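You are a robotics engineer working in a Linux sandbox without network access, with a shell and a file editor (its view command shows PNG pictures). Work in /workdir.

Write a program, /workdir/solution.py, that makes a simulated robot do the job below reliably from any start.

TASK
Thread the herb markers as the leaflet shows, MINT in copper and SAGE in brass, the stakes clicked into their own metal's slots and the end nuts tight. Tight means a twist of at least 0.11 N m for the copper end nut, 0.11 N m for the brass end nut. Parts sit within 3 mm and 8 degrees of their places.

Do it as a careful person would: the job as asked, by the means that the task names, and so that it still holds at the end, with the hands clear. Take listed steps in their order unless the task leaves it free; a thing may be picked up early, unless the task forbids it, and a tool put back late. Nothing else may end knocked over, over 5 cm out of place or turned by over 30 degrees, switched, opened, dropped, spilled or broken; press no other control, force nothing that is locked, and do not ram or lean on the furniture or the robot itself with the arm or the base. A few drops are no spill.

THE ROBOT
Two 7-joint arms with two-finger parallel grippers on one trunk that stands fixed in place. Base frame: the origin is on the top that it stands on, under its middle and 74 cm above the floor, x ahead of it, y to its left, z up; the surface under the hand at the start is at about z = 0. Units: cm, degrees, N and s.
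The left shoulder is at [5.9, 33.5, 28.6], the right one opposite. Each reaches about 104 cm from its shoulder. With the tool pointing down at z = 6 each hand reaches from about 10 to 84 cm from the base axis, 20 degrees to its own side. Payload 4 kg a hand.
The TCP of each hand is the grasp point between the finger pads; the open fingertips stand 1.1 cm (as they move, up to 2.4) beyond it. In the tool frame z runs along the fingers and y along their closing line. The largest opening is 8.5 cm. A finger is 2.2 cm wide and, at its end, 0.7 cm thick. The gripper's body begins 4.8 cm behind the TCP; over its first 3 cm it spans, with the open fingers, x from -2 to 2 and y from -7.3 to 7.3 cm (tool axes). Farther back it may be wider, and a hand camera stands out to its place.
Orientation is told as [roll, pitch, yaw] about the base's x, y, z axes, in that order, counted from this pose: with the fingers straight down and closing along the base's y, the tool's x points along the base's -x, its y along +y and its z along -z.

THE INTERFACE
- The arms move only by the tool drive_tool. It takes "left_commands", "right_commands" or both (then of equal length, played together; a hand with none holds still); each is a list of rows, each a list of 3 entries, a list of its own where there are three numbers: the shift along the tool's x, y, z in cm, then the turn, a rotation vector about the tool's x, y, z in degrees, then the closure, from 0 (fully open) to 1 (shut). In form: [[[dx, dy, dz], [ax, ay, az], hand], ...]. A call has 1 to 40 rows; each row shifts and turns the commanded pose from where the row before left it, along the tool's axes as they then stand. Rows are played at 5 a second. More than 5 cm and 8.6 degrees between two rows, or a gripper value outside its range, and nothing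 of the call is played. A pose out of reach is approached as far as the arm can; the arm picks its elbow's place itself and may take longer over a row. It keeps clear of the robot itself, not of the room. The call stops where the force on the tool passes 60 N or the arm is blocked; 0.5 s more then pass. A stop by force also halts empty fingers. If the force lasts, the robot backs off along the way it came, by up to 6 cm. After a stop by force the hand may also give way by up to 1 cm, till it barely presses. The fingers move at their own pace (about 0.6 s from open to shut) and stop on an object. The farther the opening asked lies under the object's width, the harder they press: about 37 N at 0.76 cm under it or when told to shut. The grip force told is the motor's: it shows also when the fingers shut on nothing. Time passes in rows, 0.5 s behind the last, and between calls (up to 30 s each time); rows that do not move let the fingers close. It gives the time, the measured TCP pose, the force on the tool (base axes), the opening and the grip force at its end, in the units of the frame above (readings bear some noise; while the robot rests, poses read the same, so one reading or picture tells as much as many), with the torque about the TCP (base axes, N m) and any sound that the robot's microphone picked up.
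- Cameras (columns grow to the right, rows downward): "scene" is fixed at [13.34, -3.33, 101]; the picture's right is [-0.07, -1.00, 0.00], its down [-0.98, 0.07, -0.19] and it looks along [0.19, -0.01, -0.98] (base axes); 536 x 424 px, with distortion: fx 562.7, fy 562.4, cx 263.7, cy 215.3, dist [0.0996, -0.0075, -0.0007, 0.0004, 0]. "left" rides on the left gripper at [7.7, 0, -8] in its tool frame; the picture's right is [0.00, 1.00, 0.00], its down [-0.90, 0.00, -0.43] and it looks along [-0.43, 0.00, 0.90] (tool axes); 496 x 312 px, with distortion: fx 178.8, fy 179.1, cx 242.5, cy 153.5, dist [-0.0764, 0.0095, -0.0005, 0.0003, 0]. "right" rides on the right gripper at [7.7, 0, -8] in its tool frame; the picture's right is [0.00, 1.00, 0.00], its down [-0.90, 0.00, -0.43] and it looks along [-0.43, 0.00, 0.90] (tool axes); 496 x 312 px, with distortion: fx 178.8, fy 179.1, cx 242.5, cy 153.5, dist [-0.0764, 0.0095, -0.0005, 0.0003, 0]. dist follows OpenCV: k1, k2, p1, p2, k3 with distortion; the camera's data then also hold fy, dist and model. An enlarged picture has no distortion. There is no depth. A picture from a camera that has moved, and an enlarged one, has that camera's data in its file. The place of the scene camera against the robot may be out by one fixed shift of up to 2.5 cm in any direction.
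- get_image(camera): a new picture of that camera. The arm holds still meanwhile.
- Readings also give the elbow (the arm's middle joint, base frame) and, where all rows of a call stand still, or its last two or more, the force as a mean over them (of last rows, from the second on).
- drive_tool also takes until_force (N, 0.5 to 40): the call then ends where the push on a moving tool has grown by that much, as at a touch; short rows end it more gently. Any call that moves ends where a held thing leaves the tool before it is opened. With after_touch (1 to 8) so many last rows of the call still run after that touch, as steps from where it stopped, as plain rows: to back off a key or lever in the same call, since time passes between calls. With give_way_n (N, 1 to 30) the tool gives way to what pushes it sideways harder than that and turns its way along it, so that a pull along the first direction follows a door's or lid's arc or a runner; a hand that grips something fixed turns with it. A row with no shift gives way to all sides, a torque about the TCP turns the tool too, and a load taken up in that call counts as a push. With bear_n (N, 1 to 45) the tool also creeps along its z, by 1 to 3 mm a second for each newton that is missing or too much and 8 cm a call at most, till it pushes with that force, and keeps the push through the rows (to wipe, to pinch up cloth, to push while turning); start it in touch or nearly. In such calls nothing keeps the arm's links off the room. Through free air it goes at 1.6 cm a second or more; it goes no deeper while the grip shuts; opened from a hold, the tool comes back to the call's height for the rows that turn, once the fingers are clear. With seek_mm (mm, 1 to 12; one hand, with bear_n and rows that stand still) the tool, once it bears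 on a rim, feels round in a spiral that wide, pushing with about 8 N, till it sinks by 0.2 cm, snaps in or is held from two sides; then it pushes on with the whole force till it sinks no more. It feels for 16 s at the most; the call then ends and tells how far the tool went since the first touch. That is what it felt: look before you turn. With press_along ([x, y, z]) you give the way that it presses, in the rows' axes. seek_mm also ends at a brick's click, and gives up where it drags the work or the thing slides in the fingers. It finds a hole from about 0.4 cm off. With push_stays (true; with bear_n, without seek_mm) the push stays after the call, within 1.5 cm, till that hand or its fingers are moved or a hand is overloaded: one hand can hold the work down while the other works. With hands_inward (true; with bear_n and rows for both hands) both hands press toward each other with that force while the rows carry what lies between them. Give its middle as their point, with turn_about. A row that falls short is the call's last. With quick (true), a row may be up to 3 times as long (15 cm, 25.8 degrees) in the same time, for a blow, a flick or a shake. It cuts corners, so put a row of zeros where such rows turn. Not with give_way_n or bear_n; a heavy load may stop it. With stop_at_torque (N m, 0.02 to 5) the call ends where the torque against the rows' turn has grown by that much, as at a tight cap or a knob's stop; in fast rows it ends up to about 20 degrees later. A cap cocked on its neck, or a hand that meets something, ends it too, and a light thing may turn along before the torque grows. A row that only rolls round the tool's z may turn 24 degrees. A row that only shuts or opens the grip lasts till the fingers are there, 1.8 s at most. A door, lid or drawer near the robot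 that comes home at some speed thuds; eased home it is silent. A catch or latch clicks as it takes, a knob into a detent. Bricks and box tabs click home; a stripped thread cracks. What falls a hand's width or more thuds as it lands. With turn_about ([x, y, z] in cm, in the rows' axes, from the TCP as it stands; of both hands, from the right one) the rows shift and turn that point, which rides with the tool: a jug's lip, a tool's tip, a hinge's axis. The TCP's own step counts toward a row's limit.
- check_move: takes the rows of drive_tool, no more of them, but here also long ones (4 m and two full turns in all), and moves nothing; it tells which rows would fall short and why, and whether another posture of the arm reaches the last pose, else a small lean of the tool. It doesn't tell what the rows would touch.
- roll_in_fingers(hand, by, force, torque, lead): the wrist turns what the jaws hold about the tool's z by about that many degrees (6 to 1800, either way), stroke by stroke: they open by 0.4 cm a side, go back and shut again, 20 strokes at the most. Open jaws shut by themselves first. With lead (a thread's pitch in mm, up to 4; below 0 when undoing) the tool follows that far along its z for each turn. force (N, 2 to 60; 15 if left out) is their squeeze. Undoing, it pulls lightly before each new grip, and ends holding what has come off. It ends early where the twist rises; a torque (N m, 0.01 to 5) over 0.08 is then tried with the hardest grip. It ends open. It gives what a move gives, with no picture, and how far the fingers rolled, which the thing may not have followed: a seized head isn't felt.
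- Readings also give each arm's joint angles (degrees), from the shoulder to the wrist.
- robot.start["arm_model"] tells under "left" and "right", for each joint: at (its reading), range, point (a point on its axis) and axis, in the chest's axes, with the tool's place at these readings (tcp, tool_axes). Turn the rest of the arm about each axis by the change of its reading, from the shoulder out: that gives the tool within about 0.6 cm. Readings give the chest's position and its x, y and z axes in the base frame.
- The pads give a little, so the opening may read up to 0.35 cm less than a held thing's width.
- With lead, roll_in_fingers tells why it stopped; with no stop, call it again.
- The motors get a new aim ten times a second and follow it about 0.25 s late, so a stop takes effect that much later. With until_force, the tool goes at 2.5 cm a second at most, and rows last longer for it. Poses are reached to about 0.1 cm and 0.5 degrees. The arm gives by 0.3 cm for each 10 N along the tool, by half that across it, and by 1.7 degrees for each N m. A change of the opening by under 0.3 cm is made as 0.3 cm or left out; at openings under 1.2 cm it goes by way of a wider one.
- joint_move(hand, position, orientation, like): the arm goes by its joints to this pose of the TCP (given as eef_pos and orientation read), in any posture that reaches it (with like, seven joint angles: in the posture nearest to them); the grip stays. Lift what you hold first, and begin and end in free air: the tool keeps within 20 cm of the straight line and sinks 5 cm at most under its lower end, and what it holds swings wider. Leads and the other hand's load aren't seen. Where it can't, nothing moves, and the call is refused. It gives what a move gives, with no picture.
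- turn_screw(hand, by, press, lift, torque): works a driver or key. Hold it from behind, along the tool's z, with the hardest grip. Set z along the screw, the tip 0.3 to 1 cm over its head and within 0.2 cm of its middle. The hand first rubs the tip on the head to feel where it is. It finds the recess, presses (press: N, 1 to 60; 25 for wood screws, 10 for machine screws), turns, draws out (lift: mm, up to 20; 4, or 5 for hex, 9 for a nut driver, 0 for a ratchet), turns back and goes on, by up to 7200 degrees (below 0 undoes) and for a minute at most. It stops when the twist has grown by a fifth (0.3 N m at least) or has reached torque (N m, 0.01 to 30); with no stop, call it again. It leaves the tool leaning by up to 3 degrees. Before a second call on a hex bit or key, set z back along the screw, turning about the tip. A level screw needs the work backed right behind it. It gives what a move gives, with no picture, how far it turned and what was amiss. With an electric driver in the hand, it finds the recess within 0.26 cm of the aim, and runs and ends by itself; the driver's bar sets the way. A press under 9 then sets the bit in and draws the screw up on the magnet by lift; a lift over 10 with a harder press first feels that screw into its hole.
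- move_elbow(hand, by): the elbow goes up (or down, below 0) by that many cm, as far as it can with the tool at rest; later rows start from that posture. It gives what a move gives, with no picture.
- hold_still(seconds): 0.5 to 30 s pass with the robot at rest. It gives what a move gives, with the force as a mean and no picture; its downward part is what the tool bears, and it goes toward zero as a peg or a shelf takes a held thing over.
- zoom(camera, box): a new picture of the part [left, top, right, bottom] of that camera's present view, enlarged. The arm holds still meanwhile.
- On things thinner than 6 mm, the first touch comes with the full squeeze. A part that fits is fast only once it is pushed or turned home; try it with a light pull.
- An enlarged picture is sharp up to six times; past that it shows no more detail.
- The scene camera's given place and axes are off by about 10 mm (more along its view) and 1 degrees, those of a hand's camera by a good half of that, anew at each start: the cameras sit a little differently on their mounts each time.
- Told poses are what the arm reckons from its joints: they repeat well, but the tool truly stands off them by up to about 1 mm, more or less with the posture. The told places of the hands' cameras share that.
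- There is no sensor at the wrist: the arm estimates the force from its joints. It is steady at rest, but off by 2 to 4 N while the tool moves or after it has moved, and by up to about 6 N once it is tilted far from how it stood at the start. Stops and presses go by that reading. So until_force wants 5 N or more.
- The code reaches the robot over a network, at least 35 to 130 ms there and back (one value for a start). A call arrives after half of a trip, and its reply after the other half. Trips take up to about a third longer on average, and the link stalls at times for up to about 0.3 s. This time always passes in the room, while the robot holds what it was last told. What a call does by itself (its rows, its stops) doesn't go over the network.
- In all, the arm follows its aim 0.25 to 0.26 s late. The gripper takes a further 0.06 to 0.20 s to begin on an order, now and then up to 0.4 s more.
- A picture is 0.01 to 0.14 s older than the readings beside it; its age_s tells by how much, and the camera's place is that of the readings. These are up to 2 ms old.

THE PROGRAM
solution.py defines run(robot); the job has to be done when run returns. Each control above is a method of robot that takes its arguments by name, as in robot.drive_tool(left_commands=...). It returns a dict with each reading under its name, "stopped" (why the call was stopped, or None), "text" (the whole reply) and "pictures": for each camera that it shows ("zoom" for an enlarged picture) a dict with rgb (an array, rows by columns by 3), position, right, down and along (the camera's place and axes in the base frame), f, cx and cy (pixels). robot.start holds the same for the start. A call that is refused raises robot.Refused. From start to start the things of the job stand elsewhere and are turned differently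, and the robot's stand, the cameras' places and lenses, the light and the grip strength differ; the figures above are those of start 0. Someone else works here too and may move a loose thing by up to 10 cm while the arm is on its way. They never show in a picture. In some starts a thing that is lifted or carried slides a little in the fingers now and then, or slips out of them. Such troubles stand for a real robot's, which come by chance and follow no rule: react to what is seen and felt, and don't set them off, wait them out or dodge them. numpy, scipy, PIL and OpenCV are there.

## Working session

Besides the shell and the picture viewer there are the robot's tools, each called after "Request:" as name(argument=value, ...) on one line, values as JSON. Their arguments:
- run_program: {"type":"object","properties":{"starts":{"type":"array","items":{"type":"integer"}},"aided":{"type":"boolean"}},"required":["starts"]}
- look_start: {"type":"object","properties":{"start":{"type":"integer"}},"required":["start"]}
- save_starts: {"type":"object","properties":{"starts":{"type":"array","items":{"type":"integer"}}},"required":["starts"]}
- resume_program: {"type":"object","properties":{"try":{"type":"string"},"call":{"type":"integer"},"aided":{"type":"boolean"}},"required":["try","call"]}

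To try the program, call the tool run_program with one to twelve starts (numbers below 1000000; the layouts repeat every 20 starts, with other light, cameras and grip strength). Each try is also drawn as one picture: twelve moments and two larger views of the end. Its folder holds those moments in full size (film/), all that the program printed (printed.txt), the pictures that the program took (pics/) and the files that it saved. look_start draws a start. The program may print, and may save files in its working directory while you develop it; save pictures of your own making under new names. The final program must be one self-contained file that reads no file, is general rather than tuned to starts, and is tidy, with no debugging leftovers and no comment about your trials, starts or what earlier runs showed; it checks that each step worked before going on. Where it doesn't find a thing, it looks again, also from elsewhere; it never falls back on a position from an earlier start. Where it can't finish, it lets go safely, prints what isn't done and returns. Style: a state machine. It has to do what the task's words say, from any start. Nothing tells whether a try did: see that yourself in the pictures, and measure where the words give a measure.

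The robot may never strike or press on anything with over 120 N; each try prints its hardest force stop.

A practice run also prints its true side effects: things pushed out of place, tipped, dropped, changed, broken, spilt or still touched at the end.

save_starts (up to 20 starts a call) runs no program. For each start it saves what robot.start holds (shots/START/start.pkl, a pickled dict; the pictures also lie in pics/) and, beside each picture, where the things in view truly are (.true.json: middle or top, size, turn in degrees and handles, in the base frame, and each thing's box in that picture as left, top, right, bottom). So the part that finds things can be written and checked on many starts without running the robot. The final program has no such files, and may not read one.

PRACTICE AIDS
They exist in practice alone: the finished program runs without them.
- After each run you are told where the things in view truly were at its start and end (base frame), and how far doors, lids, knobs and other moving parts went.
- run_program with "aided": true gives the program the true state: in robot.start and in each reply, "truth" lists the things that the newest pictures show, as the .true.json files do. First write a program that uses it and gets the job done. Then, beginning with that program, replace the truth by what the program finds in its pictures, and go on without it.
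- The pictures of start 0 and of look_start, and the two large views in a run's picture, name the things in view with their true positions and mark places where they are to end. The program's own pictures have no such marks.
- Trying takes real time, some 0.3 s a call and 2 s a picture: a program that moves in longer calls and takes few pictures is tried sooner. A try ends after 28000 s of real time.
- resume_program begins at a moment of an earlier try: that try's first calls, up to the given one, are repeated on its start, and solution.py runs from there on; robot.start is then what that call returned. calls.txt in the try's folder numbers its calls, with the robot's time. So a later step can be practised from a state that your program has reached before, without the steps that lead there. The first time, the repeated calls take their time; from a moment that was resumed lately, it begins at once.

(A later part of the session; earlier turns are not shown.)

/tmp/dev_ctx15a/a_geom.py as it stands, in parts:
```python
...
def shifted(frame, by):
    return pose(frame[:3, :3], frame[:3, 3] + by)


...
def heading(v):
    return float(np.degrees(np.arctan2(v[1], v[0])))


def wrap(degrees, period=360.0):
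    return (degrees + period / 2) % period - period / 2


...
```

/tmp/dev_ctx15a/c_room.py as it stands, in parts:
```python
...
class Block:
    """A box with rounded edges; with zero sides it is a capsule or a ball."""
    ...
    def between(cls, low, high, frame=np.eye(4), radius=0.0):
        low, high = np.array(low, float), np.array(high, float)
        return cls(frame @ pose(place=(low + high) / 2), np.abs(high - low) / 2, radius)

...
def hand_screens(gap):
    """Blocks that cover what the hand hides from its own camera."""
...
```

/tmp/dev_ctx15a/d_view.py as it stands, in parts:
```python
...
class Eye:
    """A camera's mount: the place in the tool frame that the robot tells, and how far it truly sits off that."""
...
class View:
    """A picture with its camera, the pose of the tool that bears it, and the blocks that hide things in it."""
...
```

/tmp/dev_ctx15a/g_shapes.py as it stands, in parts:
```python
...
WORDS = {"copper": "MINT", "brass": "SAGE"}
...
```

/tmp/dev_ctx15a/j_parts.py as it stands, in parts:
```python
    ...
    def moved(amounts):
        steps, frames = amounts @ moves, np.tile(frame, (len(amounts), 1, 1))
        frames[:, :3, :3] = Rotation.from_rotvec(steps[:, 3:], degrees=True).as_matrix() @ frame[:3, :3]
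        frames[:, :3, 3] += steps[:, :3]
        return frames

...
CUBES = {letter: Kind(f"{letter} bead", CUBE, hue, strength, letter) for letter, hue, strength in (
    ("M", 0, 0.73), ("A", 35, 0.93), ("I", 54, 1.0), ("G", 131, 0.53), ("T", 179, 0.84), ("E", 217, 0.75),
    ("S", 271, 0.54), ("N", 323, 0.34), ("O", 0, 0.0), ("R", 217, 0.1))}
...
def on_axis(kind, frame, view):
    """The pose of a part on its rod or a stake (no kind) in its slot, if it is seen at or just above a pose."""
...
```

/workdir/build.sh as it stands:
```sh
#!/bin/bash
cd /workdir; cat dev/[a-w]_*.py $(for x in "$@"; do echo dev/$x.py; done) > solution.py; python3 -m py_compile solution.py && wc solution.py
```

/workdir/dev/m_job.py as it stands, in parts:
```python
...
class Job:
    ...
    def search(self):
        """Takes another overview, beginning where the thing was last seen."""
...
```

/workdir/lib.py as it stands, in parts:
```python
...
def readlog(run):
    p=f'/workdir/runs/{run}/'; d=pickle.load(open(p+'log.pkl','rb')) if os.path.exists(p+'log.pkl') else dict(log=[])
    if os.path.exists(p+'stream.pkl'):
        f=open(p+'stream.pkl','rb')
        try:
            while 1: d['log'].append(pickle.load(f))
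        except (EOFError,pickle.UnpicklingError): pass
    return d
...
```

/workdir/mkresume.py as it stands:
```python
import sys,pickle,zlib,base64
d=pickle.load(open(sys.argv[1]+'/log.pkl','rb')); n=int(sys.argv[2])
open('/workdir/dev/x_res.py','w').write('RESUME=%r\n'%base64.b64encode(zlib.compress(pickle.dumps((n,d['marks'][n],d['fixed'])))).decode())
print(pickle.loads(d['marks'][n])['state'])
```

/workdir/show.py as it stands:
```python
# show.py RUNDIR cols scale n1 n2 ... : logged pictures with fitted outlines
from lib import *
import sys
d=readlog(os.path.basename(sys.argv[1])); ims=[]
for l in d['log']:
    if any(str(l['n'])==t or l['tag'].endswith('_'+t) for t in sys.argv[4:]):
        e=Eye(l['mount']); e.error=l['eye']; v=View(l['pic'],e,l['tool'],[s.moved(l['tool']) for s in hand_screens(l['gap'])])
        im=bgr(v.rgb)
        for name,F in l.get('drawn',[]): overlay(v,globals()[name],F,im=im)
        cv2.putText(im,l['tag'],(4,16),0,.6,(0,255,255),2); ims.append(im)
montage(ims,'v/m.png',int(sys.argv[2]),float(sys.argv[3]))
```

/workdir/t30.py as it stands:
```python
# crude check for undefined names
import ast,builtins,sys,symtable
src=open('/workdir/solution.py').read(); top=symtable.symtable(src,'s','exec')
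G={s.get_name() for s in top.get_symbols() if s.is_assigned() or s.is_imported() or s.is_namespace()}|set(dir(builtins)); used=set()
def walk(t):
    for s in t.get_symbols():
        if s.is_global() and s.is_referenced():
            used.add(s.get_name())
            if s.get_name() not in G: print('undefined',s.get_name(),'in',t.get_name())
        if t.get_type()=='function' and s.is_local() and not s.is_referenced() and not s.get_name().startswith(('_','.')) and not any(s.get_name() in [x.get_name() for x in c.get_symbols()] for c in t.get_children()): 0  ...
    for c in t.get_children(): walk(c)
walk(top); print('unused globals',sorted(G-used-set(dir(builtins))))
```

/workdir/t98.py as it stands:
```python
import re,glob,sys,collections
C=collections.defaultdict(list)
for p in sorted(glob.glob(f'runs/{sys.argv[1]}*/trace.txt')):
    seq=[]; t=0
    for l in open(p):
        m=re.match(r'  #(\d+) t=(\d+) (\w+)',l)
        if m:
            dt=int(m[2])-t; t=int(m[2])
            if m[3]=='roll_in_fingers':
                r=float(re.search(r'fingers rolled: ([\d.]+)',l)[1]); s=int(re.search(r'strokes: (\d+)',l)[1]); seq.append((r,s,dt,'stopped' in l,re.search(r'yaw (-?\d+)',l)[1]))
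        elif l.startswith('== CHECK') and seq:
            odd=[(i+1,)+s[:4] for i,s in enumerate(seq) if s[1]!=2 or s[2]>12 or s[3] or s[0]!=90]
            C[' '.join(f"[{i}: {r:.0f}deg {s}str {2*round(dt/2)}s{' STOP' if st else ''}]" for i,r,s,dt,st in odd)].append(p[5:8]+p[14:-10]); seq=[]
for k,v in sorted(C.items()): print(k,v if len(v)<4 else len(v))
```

```bash
cd /workdir; cut -c1-260 runs/042_start135/trace.txt; tail -12 runs/040_start135/trace.txt | cut -c1-220; python3 show.py runs/040_start135 2 1.5 741 740; cp v/m.png v/m1.png;  python3 show.py runs/042_start135 2 1.5 743 742; python3 -c "
import cv2,numpy as np
cv2.imwrite('v/m.png',np.vstack([cv2.imread('v/m1.png'),cv2.imread('v/m.png')]))"
```

```text
== CHECK after #740 t=1721 : brass end nut on the brass stake
  #741 t=1722 drive_tool right  -> [43.08 -2.6  24.28] z[-0.  0. -1.] yaw -153 gap 3.0 F[ 2.1 -2.1 -1.4] 
  #742 zoom right
    track_jig: moved 0.03876889065967676 share 0.93 [34.19 -8.07  7.4 ] z[0. 0. 1.] head -141.1
  #743 zoom right
    on_axis: share 0.66 letter None off [ 0.04  0.05 -0.03 -0.2  -0.07 -0.  ] 
    on_axis: share 0.42 None
== NEXT_STEP after #743 t=1722 : 
== WITHDRAW after #743 t=1722 : 
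  #744 t=1728 joint_move right  -> [ 39.99 -40.02  31.96] z[ 0.  0. -1.] yaw 90 gap 3.0 F[ 0.  -1.6 -1.2] 
peak MB 120 cpu 3
  #737 t=1719 drive_tool right  -> [37.7  -5.31 20.07] z[-0.  0. -1.] yaw -153 gap 3.0 F[ 0.5 -0.6  0. ] 
  #738 t=1721 drive_tool right  -> [37.68 -5.29 24.27] z[-0.  0. -1.] yaw -153 gap 3.0 F[ 0.1 -2.  -2.3] 
== CHECK after #738 t=1721 : brass end nut on the brass stake
  #739 t=1722 drive_tool right  -> [43.07 -2.61 24.19] z[-0.  0. -1.] yaw -153 gap 3.0 F[ 2.7 -1.9 -0.4] 
  #740 zoom right
    track_jig: moved 0.035237939300036464 share 0.93 [34.18 -8.08  7.4 ] z[0. 0. 1.] head -141.1
  #741 zoom right
    on_axis: share 0.73 letter None off [-0.01  0.06 -0.04 -0.15 -0.1  -0.  ] 
== NEXT_STEP after #741 t=1722 : 
== WITHDRAW after #741 t=1722 : 
  #742 t=1727 joint_move right  -> [ 40.   -40.02  32.02] z[ 0.  0. -1.] yaw 90 gap 3.0 F[ 1.1 -1.2  0.5] 
peak MB 608 cpu 226
```

View /workdir/v/m.png

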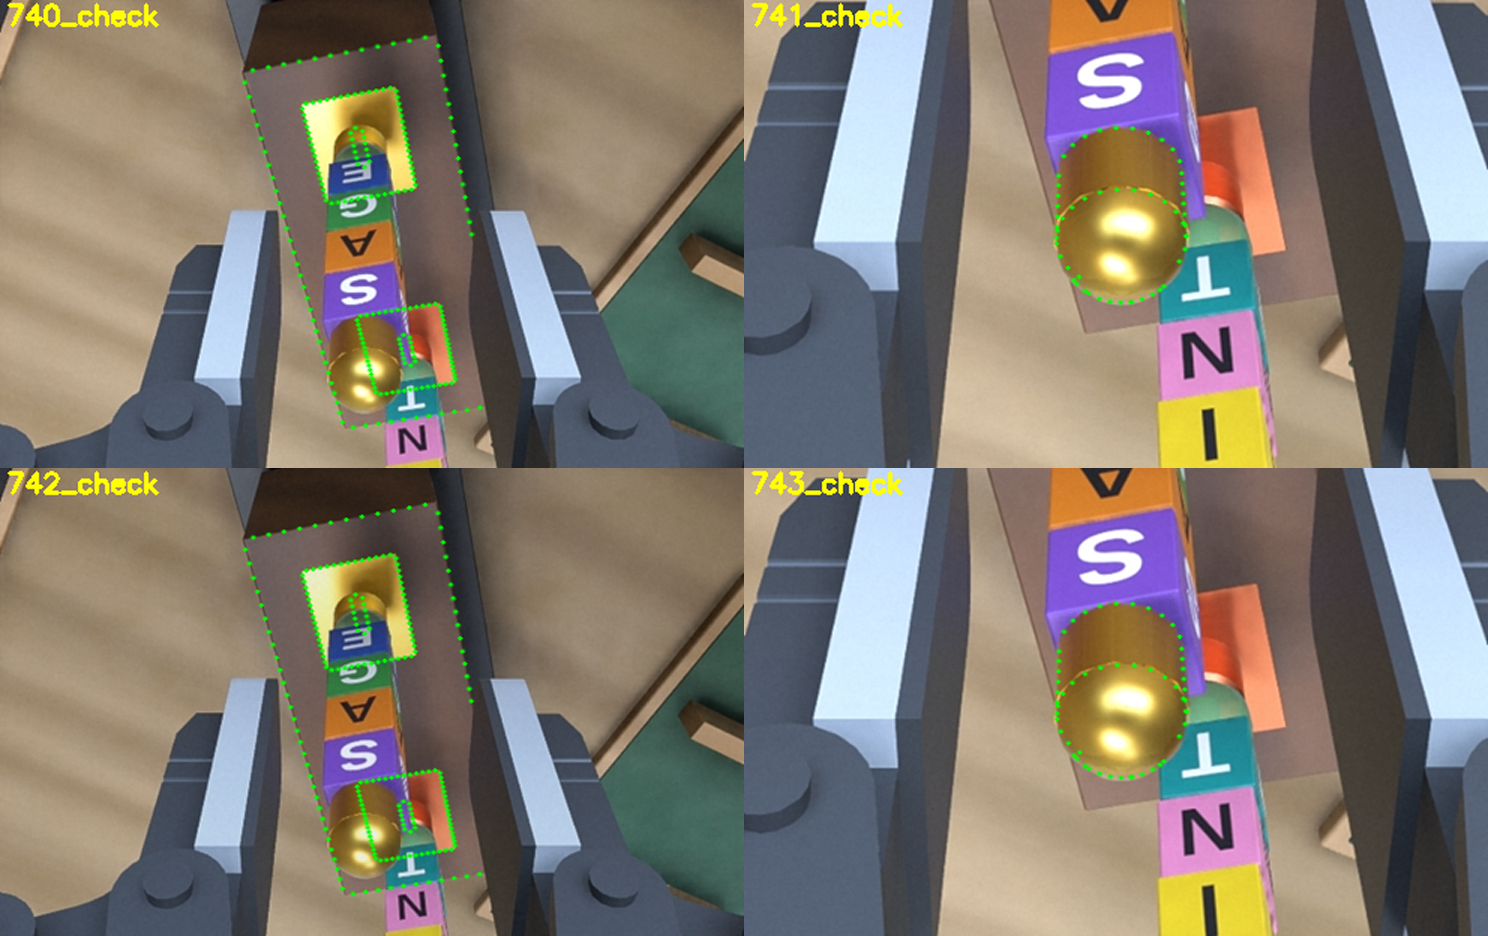

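```bash
cd /workdir; sed -n 1,40p dev/c_room.py; grep -n "def \|^class " dev/e_fit.py dev/d_view.py; grep -n "def letter_match" -A16 dev/j_parts.py; grep -n "def drawn" -A16 dev/e_fit.py
```

```text
# ---------------------------------------------------------------- room to move in

class Block:
    """A box with rounded edges; with zero sides it is a capsule or a ball."""

    def __init__(self, frame, half, radius=0.0):
        self.frame, self.half, self.radius = frame, np.array(half, float), radius

    @classmethod
    def between(cls, low, high, frame=np.eye(4), radius=0.0):
        low, high = np.array(low, float), np.array(high, float)
        return cls(frame @ pose(place=(low + high) / 2), np.abs(high - low) / 2, radius)

    @classmethod
    def capsule(cls, a, b, radius):
        a, b = np.array(a, float), np.array(b, float)
        return cls(pose(swing(Z, b - a), (a + b) / 2), (0, 0, np.linalg.norm(b - a) / 2), radius)

    def moved(self, frame):
        return Block(frame @ self.frame, self.half, self.radius)

    def distance(self, points):
        over = np.abs((points - self.frame[:3, 3]) @ self.frame[:3, :3]) - self.half
        return np.linalg.norm(np.maximum(over, 0), axis=-1) + np.minimum(over.max(axis=-1), 0) - self.radius

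    def hides(self, eye, points):
        """Which of the points lie behind or in this block as seen from the eye."""
        back, half = inverse(self.frame), self.half + self.radius
        start = carry(back, eye)
        rays = carry(back, points) - start
        rays[np.abs(rays) < 1e-9] = 1e-9
        a, b = (-half - start) / rays, (half - start) / rays
        enters, leaves = np.minimum(a, b).max(axis=-1), np.maximum(a, b).min(axis=-1)
        return (enters < leaves) & (enters < 1) & (leaves > 0)


OPEN = 8.5
PAD_HALF, PAD_THICK = 1.1, 0.75
dev/e_fit.py:5:def crease(a, b, face, other=None, step=0.2):
dev/e_fit.py:13:def rectangle(half_x, half_y, z=0.0, middle=(0, 0), step=0.2):
dev/e_fit.py:18:def ring(radius, z, face, other=None, count=20):
dev/e_fit.py:25:def lathe(profile, count=28):
dev/e_fit.py:34:class Shape:
dev/e_fit.py:37:    def __init__(self, edges, skins=(), screens=()):
dev/e_fit.py:40:    def outline(self, eye):
dev/e_fit.py:57:    def drawn(self, frame, view):
dev/e_fit.py:70:def edge_maps(view):
dev/e_fit.py:84:def bins_of(normals):
dev/e_fit.py:88:def search_plane(shape, views, low, high, height, rotations, cm_per_pixel, most=1, apart=3.0):
dev/e_fit.py:112:def search_steps(shape, frames, view, steps, pivot, size=2.4, cm_per_pixel=0.04):
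dev/e_fit.py:128:def edges_near(shape, frame, view, reach):
dev/e_fit.py:148:def fit(shape, frame, views, freedom, reaches=(0.15, 0.1, 0.06, 0.04), axes=None, about=None, eye=None):
dev/e_fit.py:160:    def placed(values):
dev/e_fit.py:171:        def misses(values):
dev/e_fit.py:186:def best_fit(shape, seeds, *arguments, **options):
dev/e_fit.py:190:def agreement(shape, frame, view, within=0.025):
dev/d_view.py:5:def camera_pose(picture):
dev/d_view.py:9:class Eye:
dev/d_view.py:12:    def __init__(self, mount=np.eye(4)):
dev/d_view.py:16:class View:
dev/d_view.py:19:    def __init__(self, picture, eye, tool, screens=()):
dev/d_view.py:29:    def frame(self):
dev/d_view.py:33:    def place(self):
dev/d_view.py:36:    def pixels(self, local):
dev/d_view.py:47:    def project(self, points):
dev/d_view.py:50:    def scale(self, point):
dev/d_view.py:54:    def frames(self, points):
dev/d_view.py:58:    def shows(self, points):
dev/d_view.py:64:    def colours(self, points, image=None):
dev/d_view.py:68:def sample(image, at):
dev/d_view.py:75:def from_above(view, low, high, height, cm_per_pixel):
dev/d_view.py:89:def shrunk(view, point, half, cm_per_pixel):
96:def letter_match(letter, frame, view):
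97-    """How well the sides of an upright cube show a letter."""
98-    sides = [face for face in faces_seen(frame, [shrunk(view, frame[:3, 3], 3.0, 0.04)]) if face[1] < 4]
99-    return 1 - (face_misses(frame[None], sides, letter) ** 2).sum() / max(sum(face[2] for face in sides), 1e-6)
100-
101-
102-def read_cube(views, seeds, tint, moves):
103-    """The kind, pose and match of the cube that fits best in marks and colour, from poses of its bare outline."""
104-    found = []
105-    for seed in seeds:
106-        seen = tint_at(views, seed[:3, 3])
107-        for kind in sorted(CUBES.values(), key=lambda kind: kind.unlike(seen))[:3]:
108-            handicap = 0.025 * kind.unlike(seen) + 0.25 * min(np.linalg.norm(seen - tint), 0.5)
109-            found += [(handicap, kind, seed @ pose(upending), 0) for upending in UPENDINGS]
110-    for keep, rounds in ((len(found), 2), (8, 4), (3, 10)):
111-        found = [(handicap, kind, *align_cube(frame, views, kind.letter, moves, rounds))
112-                 for handicap, kind, frame, _ in found[:keep]]
57:    def drawn(self, frame, view):
58-        """The outline's points that the view shows, with their pixels and their normals in the picture."""
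59-        points, along = self.outline(carry(inverse(frame), view.place))
60-        shown = view.shows(carry(frame, points))
61-        points, along = points[shown], along[shown]
62-        at = view.project(carry(frame, points))
63-        tangents = unit(view.project(carry(frame, points + 0.01 * along)) - at)
64-        return points, at, tangents[:, ::-1] * (1, -1)
65-
66-
67-BINS = 12
68-
69-
70-def edge_maps(view):
71-    """For each direction, how clearly an edge crosses it at each pixel, from 0 to 1."""
72-    image = cv2.GaussianBlur(view.rgb, (0, 0), 0.7)
73-    dx, dy = (cv2.Sobel(image, cv2.CV_32F, *order) / 8 for order in ((1, 0), (0, 1)))
```

```bash
cd /workdir; cat > t110.py <<'E'
# top cube under the nut: with / without masking the nut, with / without refining by the letters
from lib import *
import sys,glob,re
rows=[]
for p in sorted(glob.glob(f'runs/{sys.argv[1]}_start*/trace.txt')):
    name=p.split('/')[1]; L=open(p).read().split('\n')
    try: d=readlog(name)
    except Exception as e: continue
    placed={}; step=None; st=None; prev=None; after={}
    for l in L:
        m=re.match(r'== (\w+) after #(\d+) t=(\d+) : ?(.*)',l)
        if m:
            if m[1]!=st: prev=st
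            st,step=m[1],m[4]
        m=re.search(r'on_axis: share \S+ letter [\d.]+ off \[(.*?)\]',l)
        if m: placed[step[0]]=float(m[1].split()[-1])
        m=re.match(r'  #(\d+) zoom',l)
        if m and st=='CHECK' and prev=='TIGHTEN': after[step.split()[0]]=int(m[1])
    ls={l['n']:l for l in d['log']}
    for metal,n in after.items():
        c=WORDS[metal][0]; row=[]
        l=ls[n]; J=[F for nm,F in ls[n-1].get('drawn',[]) if nm=='JIG'] if n-1 in ls else []
        N=[F for nm,F in l.get('drawn',[]) if nm=='NUT']
        if not(J and N): continue
        for q,mask in((l,0),(l,1),(ls[n-1],1)):
            e=Eye(q['mount']); e.error=q['eye']; v=View(q['pic'],e,q['tool'],[s.moved(q['tool']) for s in hand_screens(q['gap'])])
            F=J[0].copy(); F[:3,3]=N[0][:3,3]
            if mask: v.screens.append(Block.between((-.7,-.7,-.8),(.7,.7,.7),F))
            F=shifted(F,-1.8*Z)
            r=on_axis(CUBES[c],F,v)
            row.append(np.nan if r is None else wrap(heading(r[:3,0])-heading(F[:3,0]),90))
        rows.append(row)
        if np.isnan(row).any() or np.ptp(row)>1.5 or np.abs(row).max()>4: print(name,c,np.round(row,1))
rows=np.array(rows); print(len(rows),np.isnan(rows).sum(0),np.nanstd(rows[:,0]-rows[:,1]),np.nanstd(rows[:,2]-rows[:,1]))
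E
python3 t110.py '0[34][678901]' 2>&1 | tail -50; grep -n "def align_cube" -A22 dev/j_parts.py
```

```text
036_start34 S [-0.1 -0.3  nan]
036_start40 M [-0.8 -0.8  nan]
036_start44 S [-1.2 -1.2  nan]
036_start45 M [-1.1 -1.1  3.6]
036_start48 M [-0.2 -1.8  nan]
036_start51 M [-1.4 -0.   nan]
036_start51 S [ nan -3.4 -3.2]
037_start50 S [-7.2 -7.2 -9.2]
037_start52 M [nan 1.8 nan]
037_start53 S [-0.2 -0.3  nan]
037_start55 M [-1.4 -1.4  nan]
037_start58 S [-1.5 -1.4  nan]
037_start59 M [1.5 1.5 nan]
038_start70 S [-1.5 -1.4  nan]
038_start72 M [-4.1 -4.1  nan]
038_start73 M [2.5 0.7 3. ]
038_start73 S [0.7 0.8 nan]
038_start74 S [0.6 0.6 nan]
038_start75 M [0.7 0.7 nan]
038_start76 M [-1.   0.8  0.8]
038_start76 S [-0.2 -0.2  nan]
038_start77 M [2.4 2.6 nan]
038_start78 S [0.6 0.6 nan]
039_start119 M [2.7 2.7 nan]
039_start120 M [ 0.2 -3.1  0.4]
039_start122 S [-0.4 -0.4  nan]
039_start123 M [-0.2 -0.2  nan]
039_start123 S [1.6 nan nan]
039_start124 S [0.3 0.5 nan]
039_start126 M [1.1 1.3 nan]
039_start126 S [1.6 1.6 nan]
039_start127 M [-4.4 -5.6 -3.6]
039_start127 S [-1.3 -1.2  nan]
040_start128 M [ 2.9 -0.1  nan]
040_start129 M [2.9 3.  nan]
040_start129 S [-1.4 -1.3  nan]
040_start130 M [6.5 7.2 6.3]
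040_start130 S [1.7 1.8 nan]
040_start131 S [6.2 6.2 nan]
040_start132 M [1.8 1.8 nan]
040_start133 S [-0. -0. nan]
040_start134 S [1.1 1.1 nan]
040_start135 M [-0.3 -3.  -0.7]
040_start135 S [-5.4 -4.7 -7.7]
040_start136 M [5.5 5.4 5.4]
040_start136 S [1.2 1.9 nan]
87 [ 2  1 35] 0.7221571185982104 1.1922508425247091
73:def align_cube(frame, views, letter, moves, rounds):
74-    """Moves a cube by the given small moves till its marks lie on the pictures'; gives its pose and match."""
75-    faces = faces_seen(frame, views)
76-    probes = np.vstack([np.zeros(len(moves)), np.eye(len(moves)), -np.eye(len(moves))])
77-
78-    def moved(amounts):
79-        steps, frames = amounts @ moves, np.tile(frame, (len(amounts), 1, 1))
80-        frames[:, :3, :3] = Rotation.from_rotvec(steps[:, 3:], degrees=True).as_matrix() @ frame[:3, :3]
81-        frames[:, :3, 3] += steps[:, :3]
82-        return frames
83-
84-    for _ in range(rounds):
85-        misses = face_misses(moved(probes), faces, letter)
86-        slopes = np.subtract(*np.split(misses[1:], 2)) / 2
87-        step = np.linalg.solve(slopes @ slopes.T + 2e-4 * np.eye(len(moves)), -slopes @ misses[0])
88-        frames = moved(np.outer((0, 0.5, 1, 2, 4), step))
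89-        matches = 1 - (face_misses(frames, faces, letter) ** 2).sum(axis=1)
90-        frame = frames[matches.argmax()]
91-        if matches.max() - matches[0] < 3e-4:
92-            break
93-    return frame, float(matches.max())
94-
95-
```

```bash
cd /workdir; grep -E "== (CHECK|TIGHTEN|NEXT)" runs/037_start50/trace.txt | tail -9; n=$(grep "== CHECK" runs/037_start50/trace.txt | tail -1 | sed -E 's/.*#([0-9]+).*/\1/'); echo $n; python3 mkresume.py runs/037_start50 $n; ./build.sh x_log x_res
```

```text
== NEXT_STEP after #408 t=761 : copper end nut on the copper stake
== CHECK after #431 t=810 : copper end nut on the copper stake
== TIGHTEN after #434 t=811 : copper end nut on the copper stake
== CHECK after #482 t=1061 : copper end nut on the copper stake
== NEXT_STEP after #485 t=1062 : brass end nut on the brass stake
== CHECK after #542 t=1178 : brass end nut on the brass stake
== TIGHTEN after #545 t=1179 : brass end nut on the brass stake
== CHECK after #594 t=1458 : brass end nut on the brass stake
== NEXT_STEP after #597 t=1459 : 
594
CHECK
  2645  16210 187787 solution.py
```

Request:
resume_program(try="037_start50", call=594)

```text
start 50: the program ran to its end; ended at 1492 s after 28 calls; force stops 0; side effects: none; picture: runs/043_start50/film.png
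truly, at the start (base frame, cm): threading jig middle [29.6, -1.0, 3.7], turned -173.0 degrees; round glass bead middle [33.2, -40.9, 1.4], turned -5.0 degrees; teal letter bead middle [40.2, 23.4, 1.7], turned -27.0 degrees; pink letter bead middle [42.1, 15.4, 1.3], turned -51.0 degrees; yellow letter bead middle [28.2, 27.8, 1.7], turned 160.0 degrees; red letter bead middle [26.2, 9.9, 1.7], turned 128.0 degrees; round glass bead middle [34.1, -19.3, 0.6], turned -139.0 degrees; blue letter bead middle [24.6, 22.3, 1.7], turned 169.0 degrees; green letter bead middle [24.1, 27.0, 1.7], turned 86.0 degrees; orange letter bead middle [20.9, 17.4, 0.9], turned 88.0 degrees; purple letter bead middle [21.5, 13.4, 0.9], turned -2.0 degrees; copper marker stake middle [31.7, -25.4, 2.8], turned -85.0 degrees; copper end nut middle [45.3, -24.2, 0.9], turned 16.0 degrees; brass marker stake middle [32.1, -30.9, 2.8], turned -85.0 degrees; brass end nut middle [26.7, -22.6, 1.7], turned 83.0 degrees; leaflet middle [54.8, 5.5, 13.3], turned -92.0 degrees
truly, at the end (base frame, cm): threading jig middle [29.6, -1.2, 3.7], turned -173.0 degrees; round glass bead middle [25.2, -1.8, 9.2], turned 47.0 degrees; teal letter bead middle [34.1, -0.6, 10.7], turned -83.0 degrees; pink letter bead middle [34.1, -0.6, 12.5], turned -84.0 degrees; yellow letter bead middle [34.1, -0.6, 14.3], turned -174.0 degrees; red letter bead middle [34.1, -0.6, 16.1], turned -175.0 degrees; round glass bead middle [34.1, -0.6, 9.2], turned -133.0 degrees; blue letter bead middle [25.1, -1.8, 10.7], turned -169.0 degrees; green letter bead middle [25.2, -1.8, 12.5], turned 100.0 degrees; orange letter bead middle [25.1, -1.8, 14.3], turned 101.0 degrees; purple letter bead middle [25.2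, -1.8, 16.1], turned 5.0 degrees; copper marker stake middle [34.1, -0.7, 9.5], turned 7.0 degrees; copper end nut middle [34.1, -0.7, 17.9], turned -169.0 degrees; brass marker stake middle [25.1, -1.7, 9.5], turned 6.0 degrees; brass end nut middle [25.1, -1.7, 17.9], turned 149.0 degrees; purple cloth middle [46.7, 43.4, 1.6], its own corners [[43.3, 54.6, 0.1], [37.9, 41.1, 1.3], [44.1, 27.6, 2.2], [57.8, 45.7, 0.1]], 37% lying open
```

```bash
cd /workdir; cut -c1-260 runs/043_start50/trace.txt
```

```text
== CHECK after #596 t=1444 : brass end nut on the brass stake
  #597 t=1445 drive_tool right  -> [30.04  1.82 24.23] z[-0.01  0.   -1.  ] yaw -144 gap 3.04 F[-0.9 -0.9  1.9] 
  #598 t=1447 drive_tool right  -> [30.82 -3.53 24.36] z[-0.    0.01 -1.  ] yaw 164 gap 3.04 F[-0.5  1.   0.3] 
  #599 zoom right
    track_jig: moved 0.16517352516159098 share 0.88 [29.56 -1.31  7.4 ] z[ 0. -0.  1.] head 6.6
  #600 zoom right
    on_axis: share 0.68 letter None off [ 0.   -0.01  0.05  0.03  0.01 -0.  ] 
    on_axis: share 0.52 letter 0.77 off [-0.04 -0.06 -0.03  0.15 -0.17 -5.99] 
== SQUARE after #600 t=1447 : brass end nut on the brass stake
  #601 t=1449 drive_tool right  -> [30.83 -3.5  24.37] z[-0.    0.01 -1.  ] yaw 164 gap 3.44 F[-0.4  1.1  0.3] 
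  #602 t=1452 joint_move right  -> [25.1  -1.82 24.31] z[-0.01  0.   -1.  ] yaw -179 gap 3.44 F[1.1 0.5 0.6] 
  #603 zoom right
    track_jig: moved 0.054698820053403416 share 0.91 [29.6  -1.34  7.4 ] z[ 0. -0.  1.] head 6.5
  #604 t=1455 drive_tool right {'until_force': 6.0} -> [25.13 -1.86 17.94] z[-0.01 -0.   -1.  ] yaw -179 gap 3.44 F[ 0.6 -1.   1.8] 
  #605 t=1457 drive_tool right  -> [25.13 -1.86 17.93] z[-0.01 -0.   -1.  ] yaw -179 gap 1.8 F[ 0.7 -1.   1.4] 
  #606 t=1457 drive_tool right  -> [25.11 -1.87 17.93] z[-0.01 -0.   -1.  ] yaw -173 gap 1.8 F[ 0.6 -0.9  1.1] 
  #607 t=1458 drive_tool right  -> [25.11 -1.87 17.93] z[-0.01 -0.   -1.  ] yaw -173 gap 3.04 F[ 0.8 -0.7  1. ] 
  #608 t=1460 drive_tool right  -> [25.09 -1.85 24.26] z[-0.  0. -1.] yaw -173 gap 3.04 F[ 1.1 -0.7 -1.1] 
== CHECK after #608 t=1460 : brass end nut on the brass stake
  #609 t=1461 drive_tool right  -> [31.12 -1.09 24.21] z[-0.01  0.   -1.  ] yaw -173 gap 3.04 F[-0.2  0.4  0.7] 
  #610 zoom right
    track_jig: moved 0.07962523015695282 share 0.93 [29.66 -1.3   7.4 ] z[ 0. -0.  1.] head 6.6
  #611 zoom right
    on_axis: share 0.71 letter None off [ 0.    0.02  0.06 -0.15  0.12 -0.  ] 
== TIGHTEN after #611 t=1461 : brass end nut on the brass stake
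  #612 t=1463 drive_tool right  -> [31.08 -1.12 24.2 ] z[-0.01 -0.   -1.  ] yaw -173 gap 3.44 F[ 0.2 -0.2  1.2] 
  #613 t=1465 joint_move right  -> [25.15 -1.78 24.27] z[ 0. -0. -1.] yaw -150 gap 3.44 F[ 0.6 -0.3  1.4] 
  #614 zoom right
    track_jig: moved 0.059165328013770904 share 0.87 [29.65 -1.35  7.4 ] z[ 0. -0.  1.] head 6.6
  #615 t=1467 drive_tool right {'until_force': 6.0} -> [25.15 -1.84 19.98] z[ 0. -0. -1.] yaw -150 gap 3.44 F[0.  0.3 2. ] 
  #616 t=1483 roll_in_fingers right {'by': 90, 'force': 15, 'torque': 0.17, 'lead': 0.8} -> [25.07 -1.79 19.98] z[-0.01  0.   -1.  ] yaw 167 gap 2.52 F[-0.7 -0.1  0.6] fingers rolled: 78.0 | strokes: 2 | stopped: the twist at the wrist rose to the torque asked
  #617 t=1484 drive_tool right  -> [25.07 -1.79 19.98] z[-0.01  0.   -1.  ] yaw 167 gap 3.04 F[-0.7  0.   0.6] 
  #618 t=1486 drive_tool right  -> [25.04 -1.81 24.39] z[-0.  0. -1.] yaw 167 gap 3.04 F[-0.3  0.8 -1.3] 
== CHECK after #618 t=1486 : brass end nut on the brass stake
  #619 t=1487 drive_tool right  -> [30.97 -3.11 24.28] z[-0.01  0.   -1.  ] yaw 167 gap 3.04 F[0.1 0.7 0.2] 
  #620 zoom right
    track_jig: moved 0.07648717785988059 share 0.80 [29.63 -1.3   7.4 ] z[ 0. -0.  1.] head 6.7
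  #621 zoom right
    on_axis: share 0.67 letter None off [ 0.01  0.    0.07 -0.02  0.08  0.  ] 
    on_axis: share 0.60 letter 0.79 off [-0.04 -0.05  0.01 -0.12 -0.22 -0.79] 
== NEXT_STEP after #621 t=1487 : 
== WITHDRAW after #621 t=1487 : 
  #622 t=1492 joint_move right  -> [ 39.94 -40.08  31.95] z[-0.  0. -1.] yaw 60 gap 3.04 F[ 0.8  0.7 -0.3] 
peak MB 121 cpu 4
```

```bash
cd /workdir; sed -n '/== TIGHTEN after #545/,$p' runs/037_start50/trace.txt | grep roll_in | sed -E "s/roll_in_fingers.*gap/gap/" | cut -c1-170 | tail -8; grep -E "^(57|58|59)[0-9] " runs/037_start50/calls.txt | grep roll | tr '\n' ';'; echo; grep -E "^(57|58|59)[0-9] " runs/043_start50/calls.txt | grep roll | tr '\n' ';'; head -3 runs/043_start50/calls.txt; python3 t98.py 04 | cut -c1-200;  python3 t98.py 039 | cut -c1-200
```

```text
  #578 t=1352 gap 2.52 F[0.6 1.2 1.4] fingers rolled: 90.0 | strokes: 2
  #580 t=1364 gap 2.52 F[-0.5 -0.4  0.1] fingers rolled: 90.0 | strokes: 2
  #582 t=1375 gap 2.52 F[-0.1  0.8  1.6] fingers rolled: 90.0 | strokes: 2
  #584 t=1386 gap 2.52 F[-0.1 -0.5  0. ] fingers rolled: 90.0 | strokes: 2
  #586 t=1397 gap 2.52 F[-0.1  0.6  1.3] fingers rolled: 90.0 | strokes: 2
  #588 t=1408 gap 2.52 F[-0.2 -0.7  0.8] fingers rolled: 90.0 | strokes: 2
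  #590 t=1435 gap 2.48 F[-0.4  0.4  0.9] fingers rolled: 90.0 | strokes: 4
  #592 t=1456 gap 2.52 F[0.3 0.7 1.1] fingers rolled: 77.0 | strokes: 2 | stopped: the twist at the wrist rose to the torque asked for
570 1307.2 s roll_in_fingers;572 1318.5 s roll_in_fingers;574 1329.8 s roll_in_fingers;576 1340.9 s roll_in_fingers;578 1352.2 s roll_in_fingers;580 1363.6 s roll_in_fingers;582 1375.0 s roll_in_fingers;584 1385.8 s roll_in_fingers;586 1397.1 s roll_in_fingers;588 1408.4 s roll_in_fingers;590 1435.1 s roll_in_fingers;592 1455.7 s roll_in_fingers;
570 1305.8 s roll_in_fingers;572 1317.1 s roll_in_fingers;574 1328.3 s roll_in_fingers;576 1339.5 s roll_in_fingers;578 1350.7 s roll_in_fingers;580 1362.0 s roll_in_fingers;582 1373.4 s roll_in_fingers;584 1384.5 s roll_in_fingers;586 1395.8 s roll_in_fingers;588 1407.2 s roll_in_fingers;590 1424.4 s roll_in_fingers;592 1441.5 s roll_in_fingers;1 3.2 s joint_move
2 5.1 s joint_move
3 5.2 s zoom
[1: 2deg 2str 12s STOP] ['041130']
[1: 78deg 2str 16s STOP] ['04350']
[21: 63deg 3str 12s STOP] ['040131']
[21: 63deg 3str 14s STOP] 7
[21: 66deg 3str 16s STOP] ['040134']
[21: 72deg 3str 16s STOP] ['040130']
[22: 11deg 2str 12s STOP] ['040131']
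[22: 2deg 2str 10s STOP] ['040128']
[22: 2deg 2str 12s STOP] 4
[22: 42deg 2str 12s STOP] ['040133']
[22: 59deg 2str 16s STOP] ['040133']
[21: 41deg 2str 14s STOP] ['039124']
[21: 42deg 2str 12s STOP] ['039123']
[21: 47deg 2str 14s STOP] ['039120']
[21: 62deg 3str 14s STOP] ['039122']
[21: 63deg 3str 12s STOP] ['039122', '039126']
[21: 63deg 3str 14s STOP] ['039119', '039121', '039127']
[21: 73deg 3str 16s STOP] ['039120']
[21: 76deg 3str 16s STOP] ['039119']
[21: 79deg 3str 16s STOP] ['039124']
[21: 90deg 3str 16s] [22: 22deg 2str 12s STOP] ['039125']
[22: 12deg 2str 12s STOP] ['039121']
[22: 2deg 2str 12s STOP] 4
```

```bash
cd /workdir; cat > solution.py <<'E'
def run(robot):
    print(robot.start["text"][-900:])
E
```

```text
(no output)
```

Request:
resume_program(try="037_start50", call=594)

```text
start 50: the program ran to its end; ended at 1444 s after 0 calls; force stops 0; side effects: none; picture: runs/044_start50/film.png
truly, at the start (base frame, cm): threading jig middle [29.6, -1.0, 3.7], turned -173.0 degrees; round glass bead middle [33.2, -40.9, 1.4], turned -5.0 degrees; teal letter bead middle [40.2, 23.4, 1.7], turned -27.0 degrees; pink letter bead middle [42.1, 15.4, 1.3], turned -51.0 degrees; yellow letter bead middle [28.2, 27.8, 1.7], turned 160.0 degrees; red letter bead middle [26.2, 9.9, 1.7], turned 128.0 degrees; round glass bead middle [34.1, -19.3, 0.6], turned -139.0 degrees; blue letter bead middle [24.6, 22.3, 1.7], turned 169.0 degrees; green letter bead middle [24.1, 27.0, 1.7], turned 86.0 degrees; orange letter bead middle [20.9, 17.4, 0.9], turned 88.0 degrees; purple letter bead middle [21.5, 13.4, 0.9], turned -2.0 degrees; copper marker stake middle [31.7, -25.4, 2.8], turned -85.0 degrees; copper end nut middle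 [45.3, -24.2, 0.9], turned 16.0 degrees; brass marker stake middle [32.1, -30.9, 2.8], turned -85.0 degrees; brass end nut middle [26.7, -22.6, 1.7], turned 83.0 degrees; leaflet middle [54.8, 5.5, 13.3], turned -92.0 degrees
truly, at the end (base frame, cm): threading jig middle [29.6, -1.2, 3.7], turned -173.0 degrees; round glass bead middle [25.2, -1.8, 9.2], turned 42.0 degrees; teal letter bead middle [34.1, -0.6, 10.7], turned -83.0 degrees; pink letter bead middle [34.1, -0.6, 12.5], turned -84.0 degrees; yellow letter bead middle [34.1, -0.6, 14.3], turned -174.0 degrees; red letter bead middle [34.1, -0.6, 16.1], turned -175.0 degrees; round glass bead middle [34.1, -0.6, 9.2], turned -133.0 degrees; blue letter bead middle [25.1, -1.8, 10.7], turned -173.0 degrees; green letter bead middle [25.2, -1.8, 12.5], turned 96.0 degrees; orange letter bead middle [25.1, -1.8, 14.3], turned 97.0 degrees; purple letter bead middle [25.2, -1.8, 16.1], turned 1.0 degrees; copper marker stake middle [34.1, -0.7, 9.5], turned 7.0 degrees; copper end nut middle [34.1, -0.7, 17.9], turned -169.0 degrees; brass marker stake middle [25.1, -1.7, 9.5], turned 6.0 degrees; brass end nut middle [25.1, -1.7, 17.9], turned 151.0 degrees; grey letter bead middle [37.4, 10.7, 1.7], turned -80.0 degrees
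time_s: 1443.5
left_eef_pos: [40.02, 39.98, 32.0]
left_orientation: [0.2, 0.2, 89.9]
left_wrist_force: [0.0, -1.7, -0.4]
left_wrist_torque: [0.45, -0.05, 0.25]
left_finger_gap: 3.0
left_grip_force: 0.2
left_joint angles: [-66.4, 15.9, -69.0, 96.4, 14.9, 78.4, 85.2]
left_elbow: [9.51, 43.42, 69.18]
right_eef_pos: [25.2, -1.75, 24.31]
right_orientation: [-0.4, 0.1, -143.6]
right_wrist_force: [-0.5, -0.3, -0.7]
right_wrist_torque: [-0.17, -0.08, -0.15]
right_finger_gap: 3.04
right_grip_force: 0.0
right_joint angles: [40.5, 13.2, -21.4, 105.0, 5.1, 62.5, -27.2]
right_elbow: [13.49, -27.4, 69.61]
right joints allow a turn about the tool's z of: [160.0, -270.0]
chest position: [0.0, 0.0, 28.58]
chest axes: [[1.0, 0.0, 0.0], [0.0, 1.0, 0.0], [0.0, 0.0, 1.0]]
```

```bash
cd /workdir; ./build.sh; cat probe_roll2.py | head -40
```

```text
  2527  15546 127745 solution.py
import numpy as np
from scipy.spatial.transform import Rotation as R
DOWN=np.diag([-1.,1,-1])
def run(robot):
    s=dict(robot.start)
    hand=min(('left','right'),key=lambda h:s[h+'_eef_pos'][2]); cl=1-3.4/8.5
    def tool(r): return R.from_euler('xyz',r[hand+'_orientation'],degrees=True).as_matrix()@DOWN, np.array(r[hand+'_eef_pos'])
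    def show(tag,r,look=True):
        t=(robot.get_image(camera='scene').get('truth') or []) if look else []
        print(tag,r['time_s'],r[hand+'_eef_pos'],r[hand+'_orientation'],'gap',r[hand+'_finger_gap'],'J',r[hand+'_joint angles'],r.get('fingers rolled'),r.get('strokes'),r['stopped'],
              [(x['name'][:3],x['centre'],x.get('yaw')) for x in t if x['name'].startswith(('threading','red','copper end')) and 'centre' in x])
    def glide(r,A,p):
        B,q=tool(r); tw=R.from_matrix(B.T@A).as_rotvec(); n=int(np.clip(np.ceil(np.degrees(np.linalg.norm(tw))/6),1,40))
        axes=B@R.from_rotvec(np.outer(np.arange(n)/n,tw)).as_matrix()
        return robot.drive_tool(**{hand+'_commands':[[((p-q)@a/n).tolist(),np.degrees(tw/n).tolist(),cl] for a in axes]})
    show('start',s)
    A,p=tool(s); A=A@R.from_euler('z',-120,degrees=True).as_matrix()
    r=s
    for i in range(20):
        r=glide(r,A,p); show(' back',r,False)
        r=robot.roll_in_fingers(hand=hand,by=120,force=15,torque=0.17,lead=0.8)
        show('roll',r,i%4==0 or bool(r['stopped']))
        if r['stopped']: break
```

```bash
cd /workdir; cp solution.py /tmp/sol_G.py; awk 'length>120' solution.py; python3 t30.py; grep -n "#" solution.py | cut -c1-130; grep -n "print\|open(\|import " solution.py; sed -n 1,40p solution.py
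```

```text
unused globals ['Step', '_', 'pattern', 'run']
22:# ---------------------------------------------------------------- geometry
89:# ---------------------------------------------------------------- the arms' kinematics
152:# ---------------------------------------------------------------- room to move in
256:# ---------------------------------------------------------------- pictures
357:# ---------------------------------------------------------------- fitting outlines to pictures
551:# ---------------------------------------------------------------- moving and looking
610:    # --- what is in the way
662:    # --- moves
827:    # --- pictures
871:# ---------------------------------------------------------------- the things of the kit
933:# ---------------------------------------------------------------- calibrating a camera on the jig
980:# ---------------------------------------------------------------- surveying the table
1085:# ---------------------------------------------------------------- telling the small parts apart
1326:# ---------------------------------------------------------------- the stakes
1417:# ---------------------------------------------------------------- what is known of the bench
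1491:    # --- taking in pictures
1630:# ---------------------------------------------------------------- planning grasps
1859:# ---------------------------------------------------------------- the job
1944:    # --- holding
1995:    # --- close quarters
2055:    # --- looking
2095:    # --- states: getting to know the bench
2151:    # --- states: the stakes
2272:    # --- states: the small parts
2489:    # --- states: when something has gone wrong, and the end
5:import collections
6:import copy
7:import enum
8:import itertools
10:import cv2
11:import numpy as np
12:from numpy.linalg import inv as inverse
13:from scipy import ndimage, optimize
14:from scipy.sparse.csgraph import dijkstra
15:from scipy.spatial.transform import Rotation
1908:                print(f"{state.name}: {setback}")
1913:            print(f"Not done: {self.describe(step)}")
2141:            print(f"Nothing is to be found for: {self.describe(self.step)}")
"""Threads the herb markers: MINT on the copper stake, SAGE on the brass one.

Lengths are in cm, angles in degrees and forces in N. Poses are 4 x 4 matrices.
"""
import collections
import copy
import enum
import itertools

import cv2
import numpy as np
from numpy.linalg import inv as inverse
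from scipy import ndimage, optimize
from scipy.sparse.csgraph import dijkstra
from scipy.spatial.transform import Rotation

X, Y, Z = np.eye(3)
HANDS = ("left", "right")
OTHER = {"left": "right", "right": "left"}


# ---------------------------------------------------------------- geometry

def unit(v):
    v = np.asarray(v, float)
    return v / np.maximum(np.linalg.norm(v, axis=-1, keepdims=True), 1e-12)


def turn(axis, degrees):
    """The rotation matrix (or matrices) for a turn about an axis."""
    return Rotation.from_rotvec(np.multiply.outer(np.radians(degrees), unit(axis))).as_matrix()


def pose(rotation=np.eye(3), place=(0.0, 0.0, 0.0)):
    out = np.eye(4)
    out[:3, :3], out[:3, 3] = rotation, place
    return out


def carry(frame, points):
```

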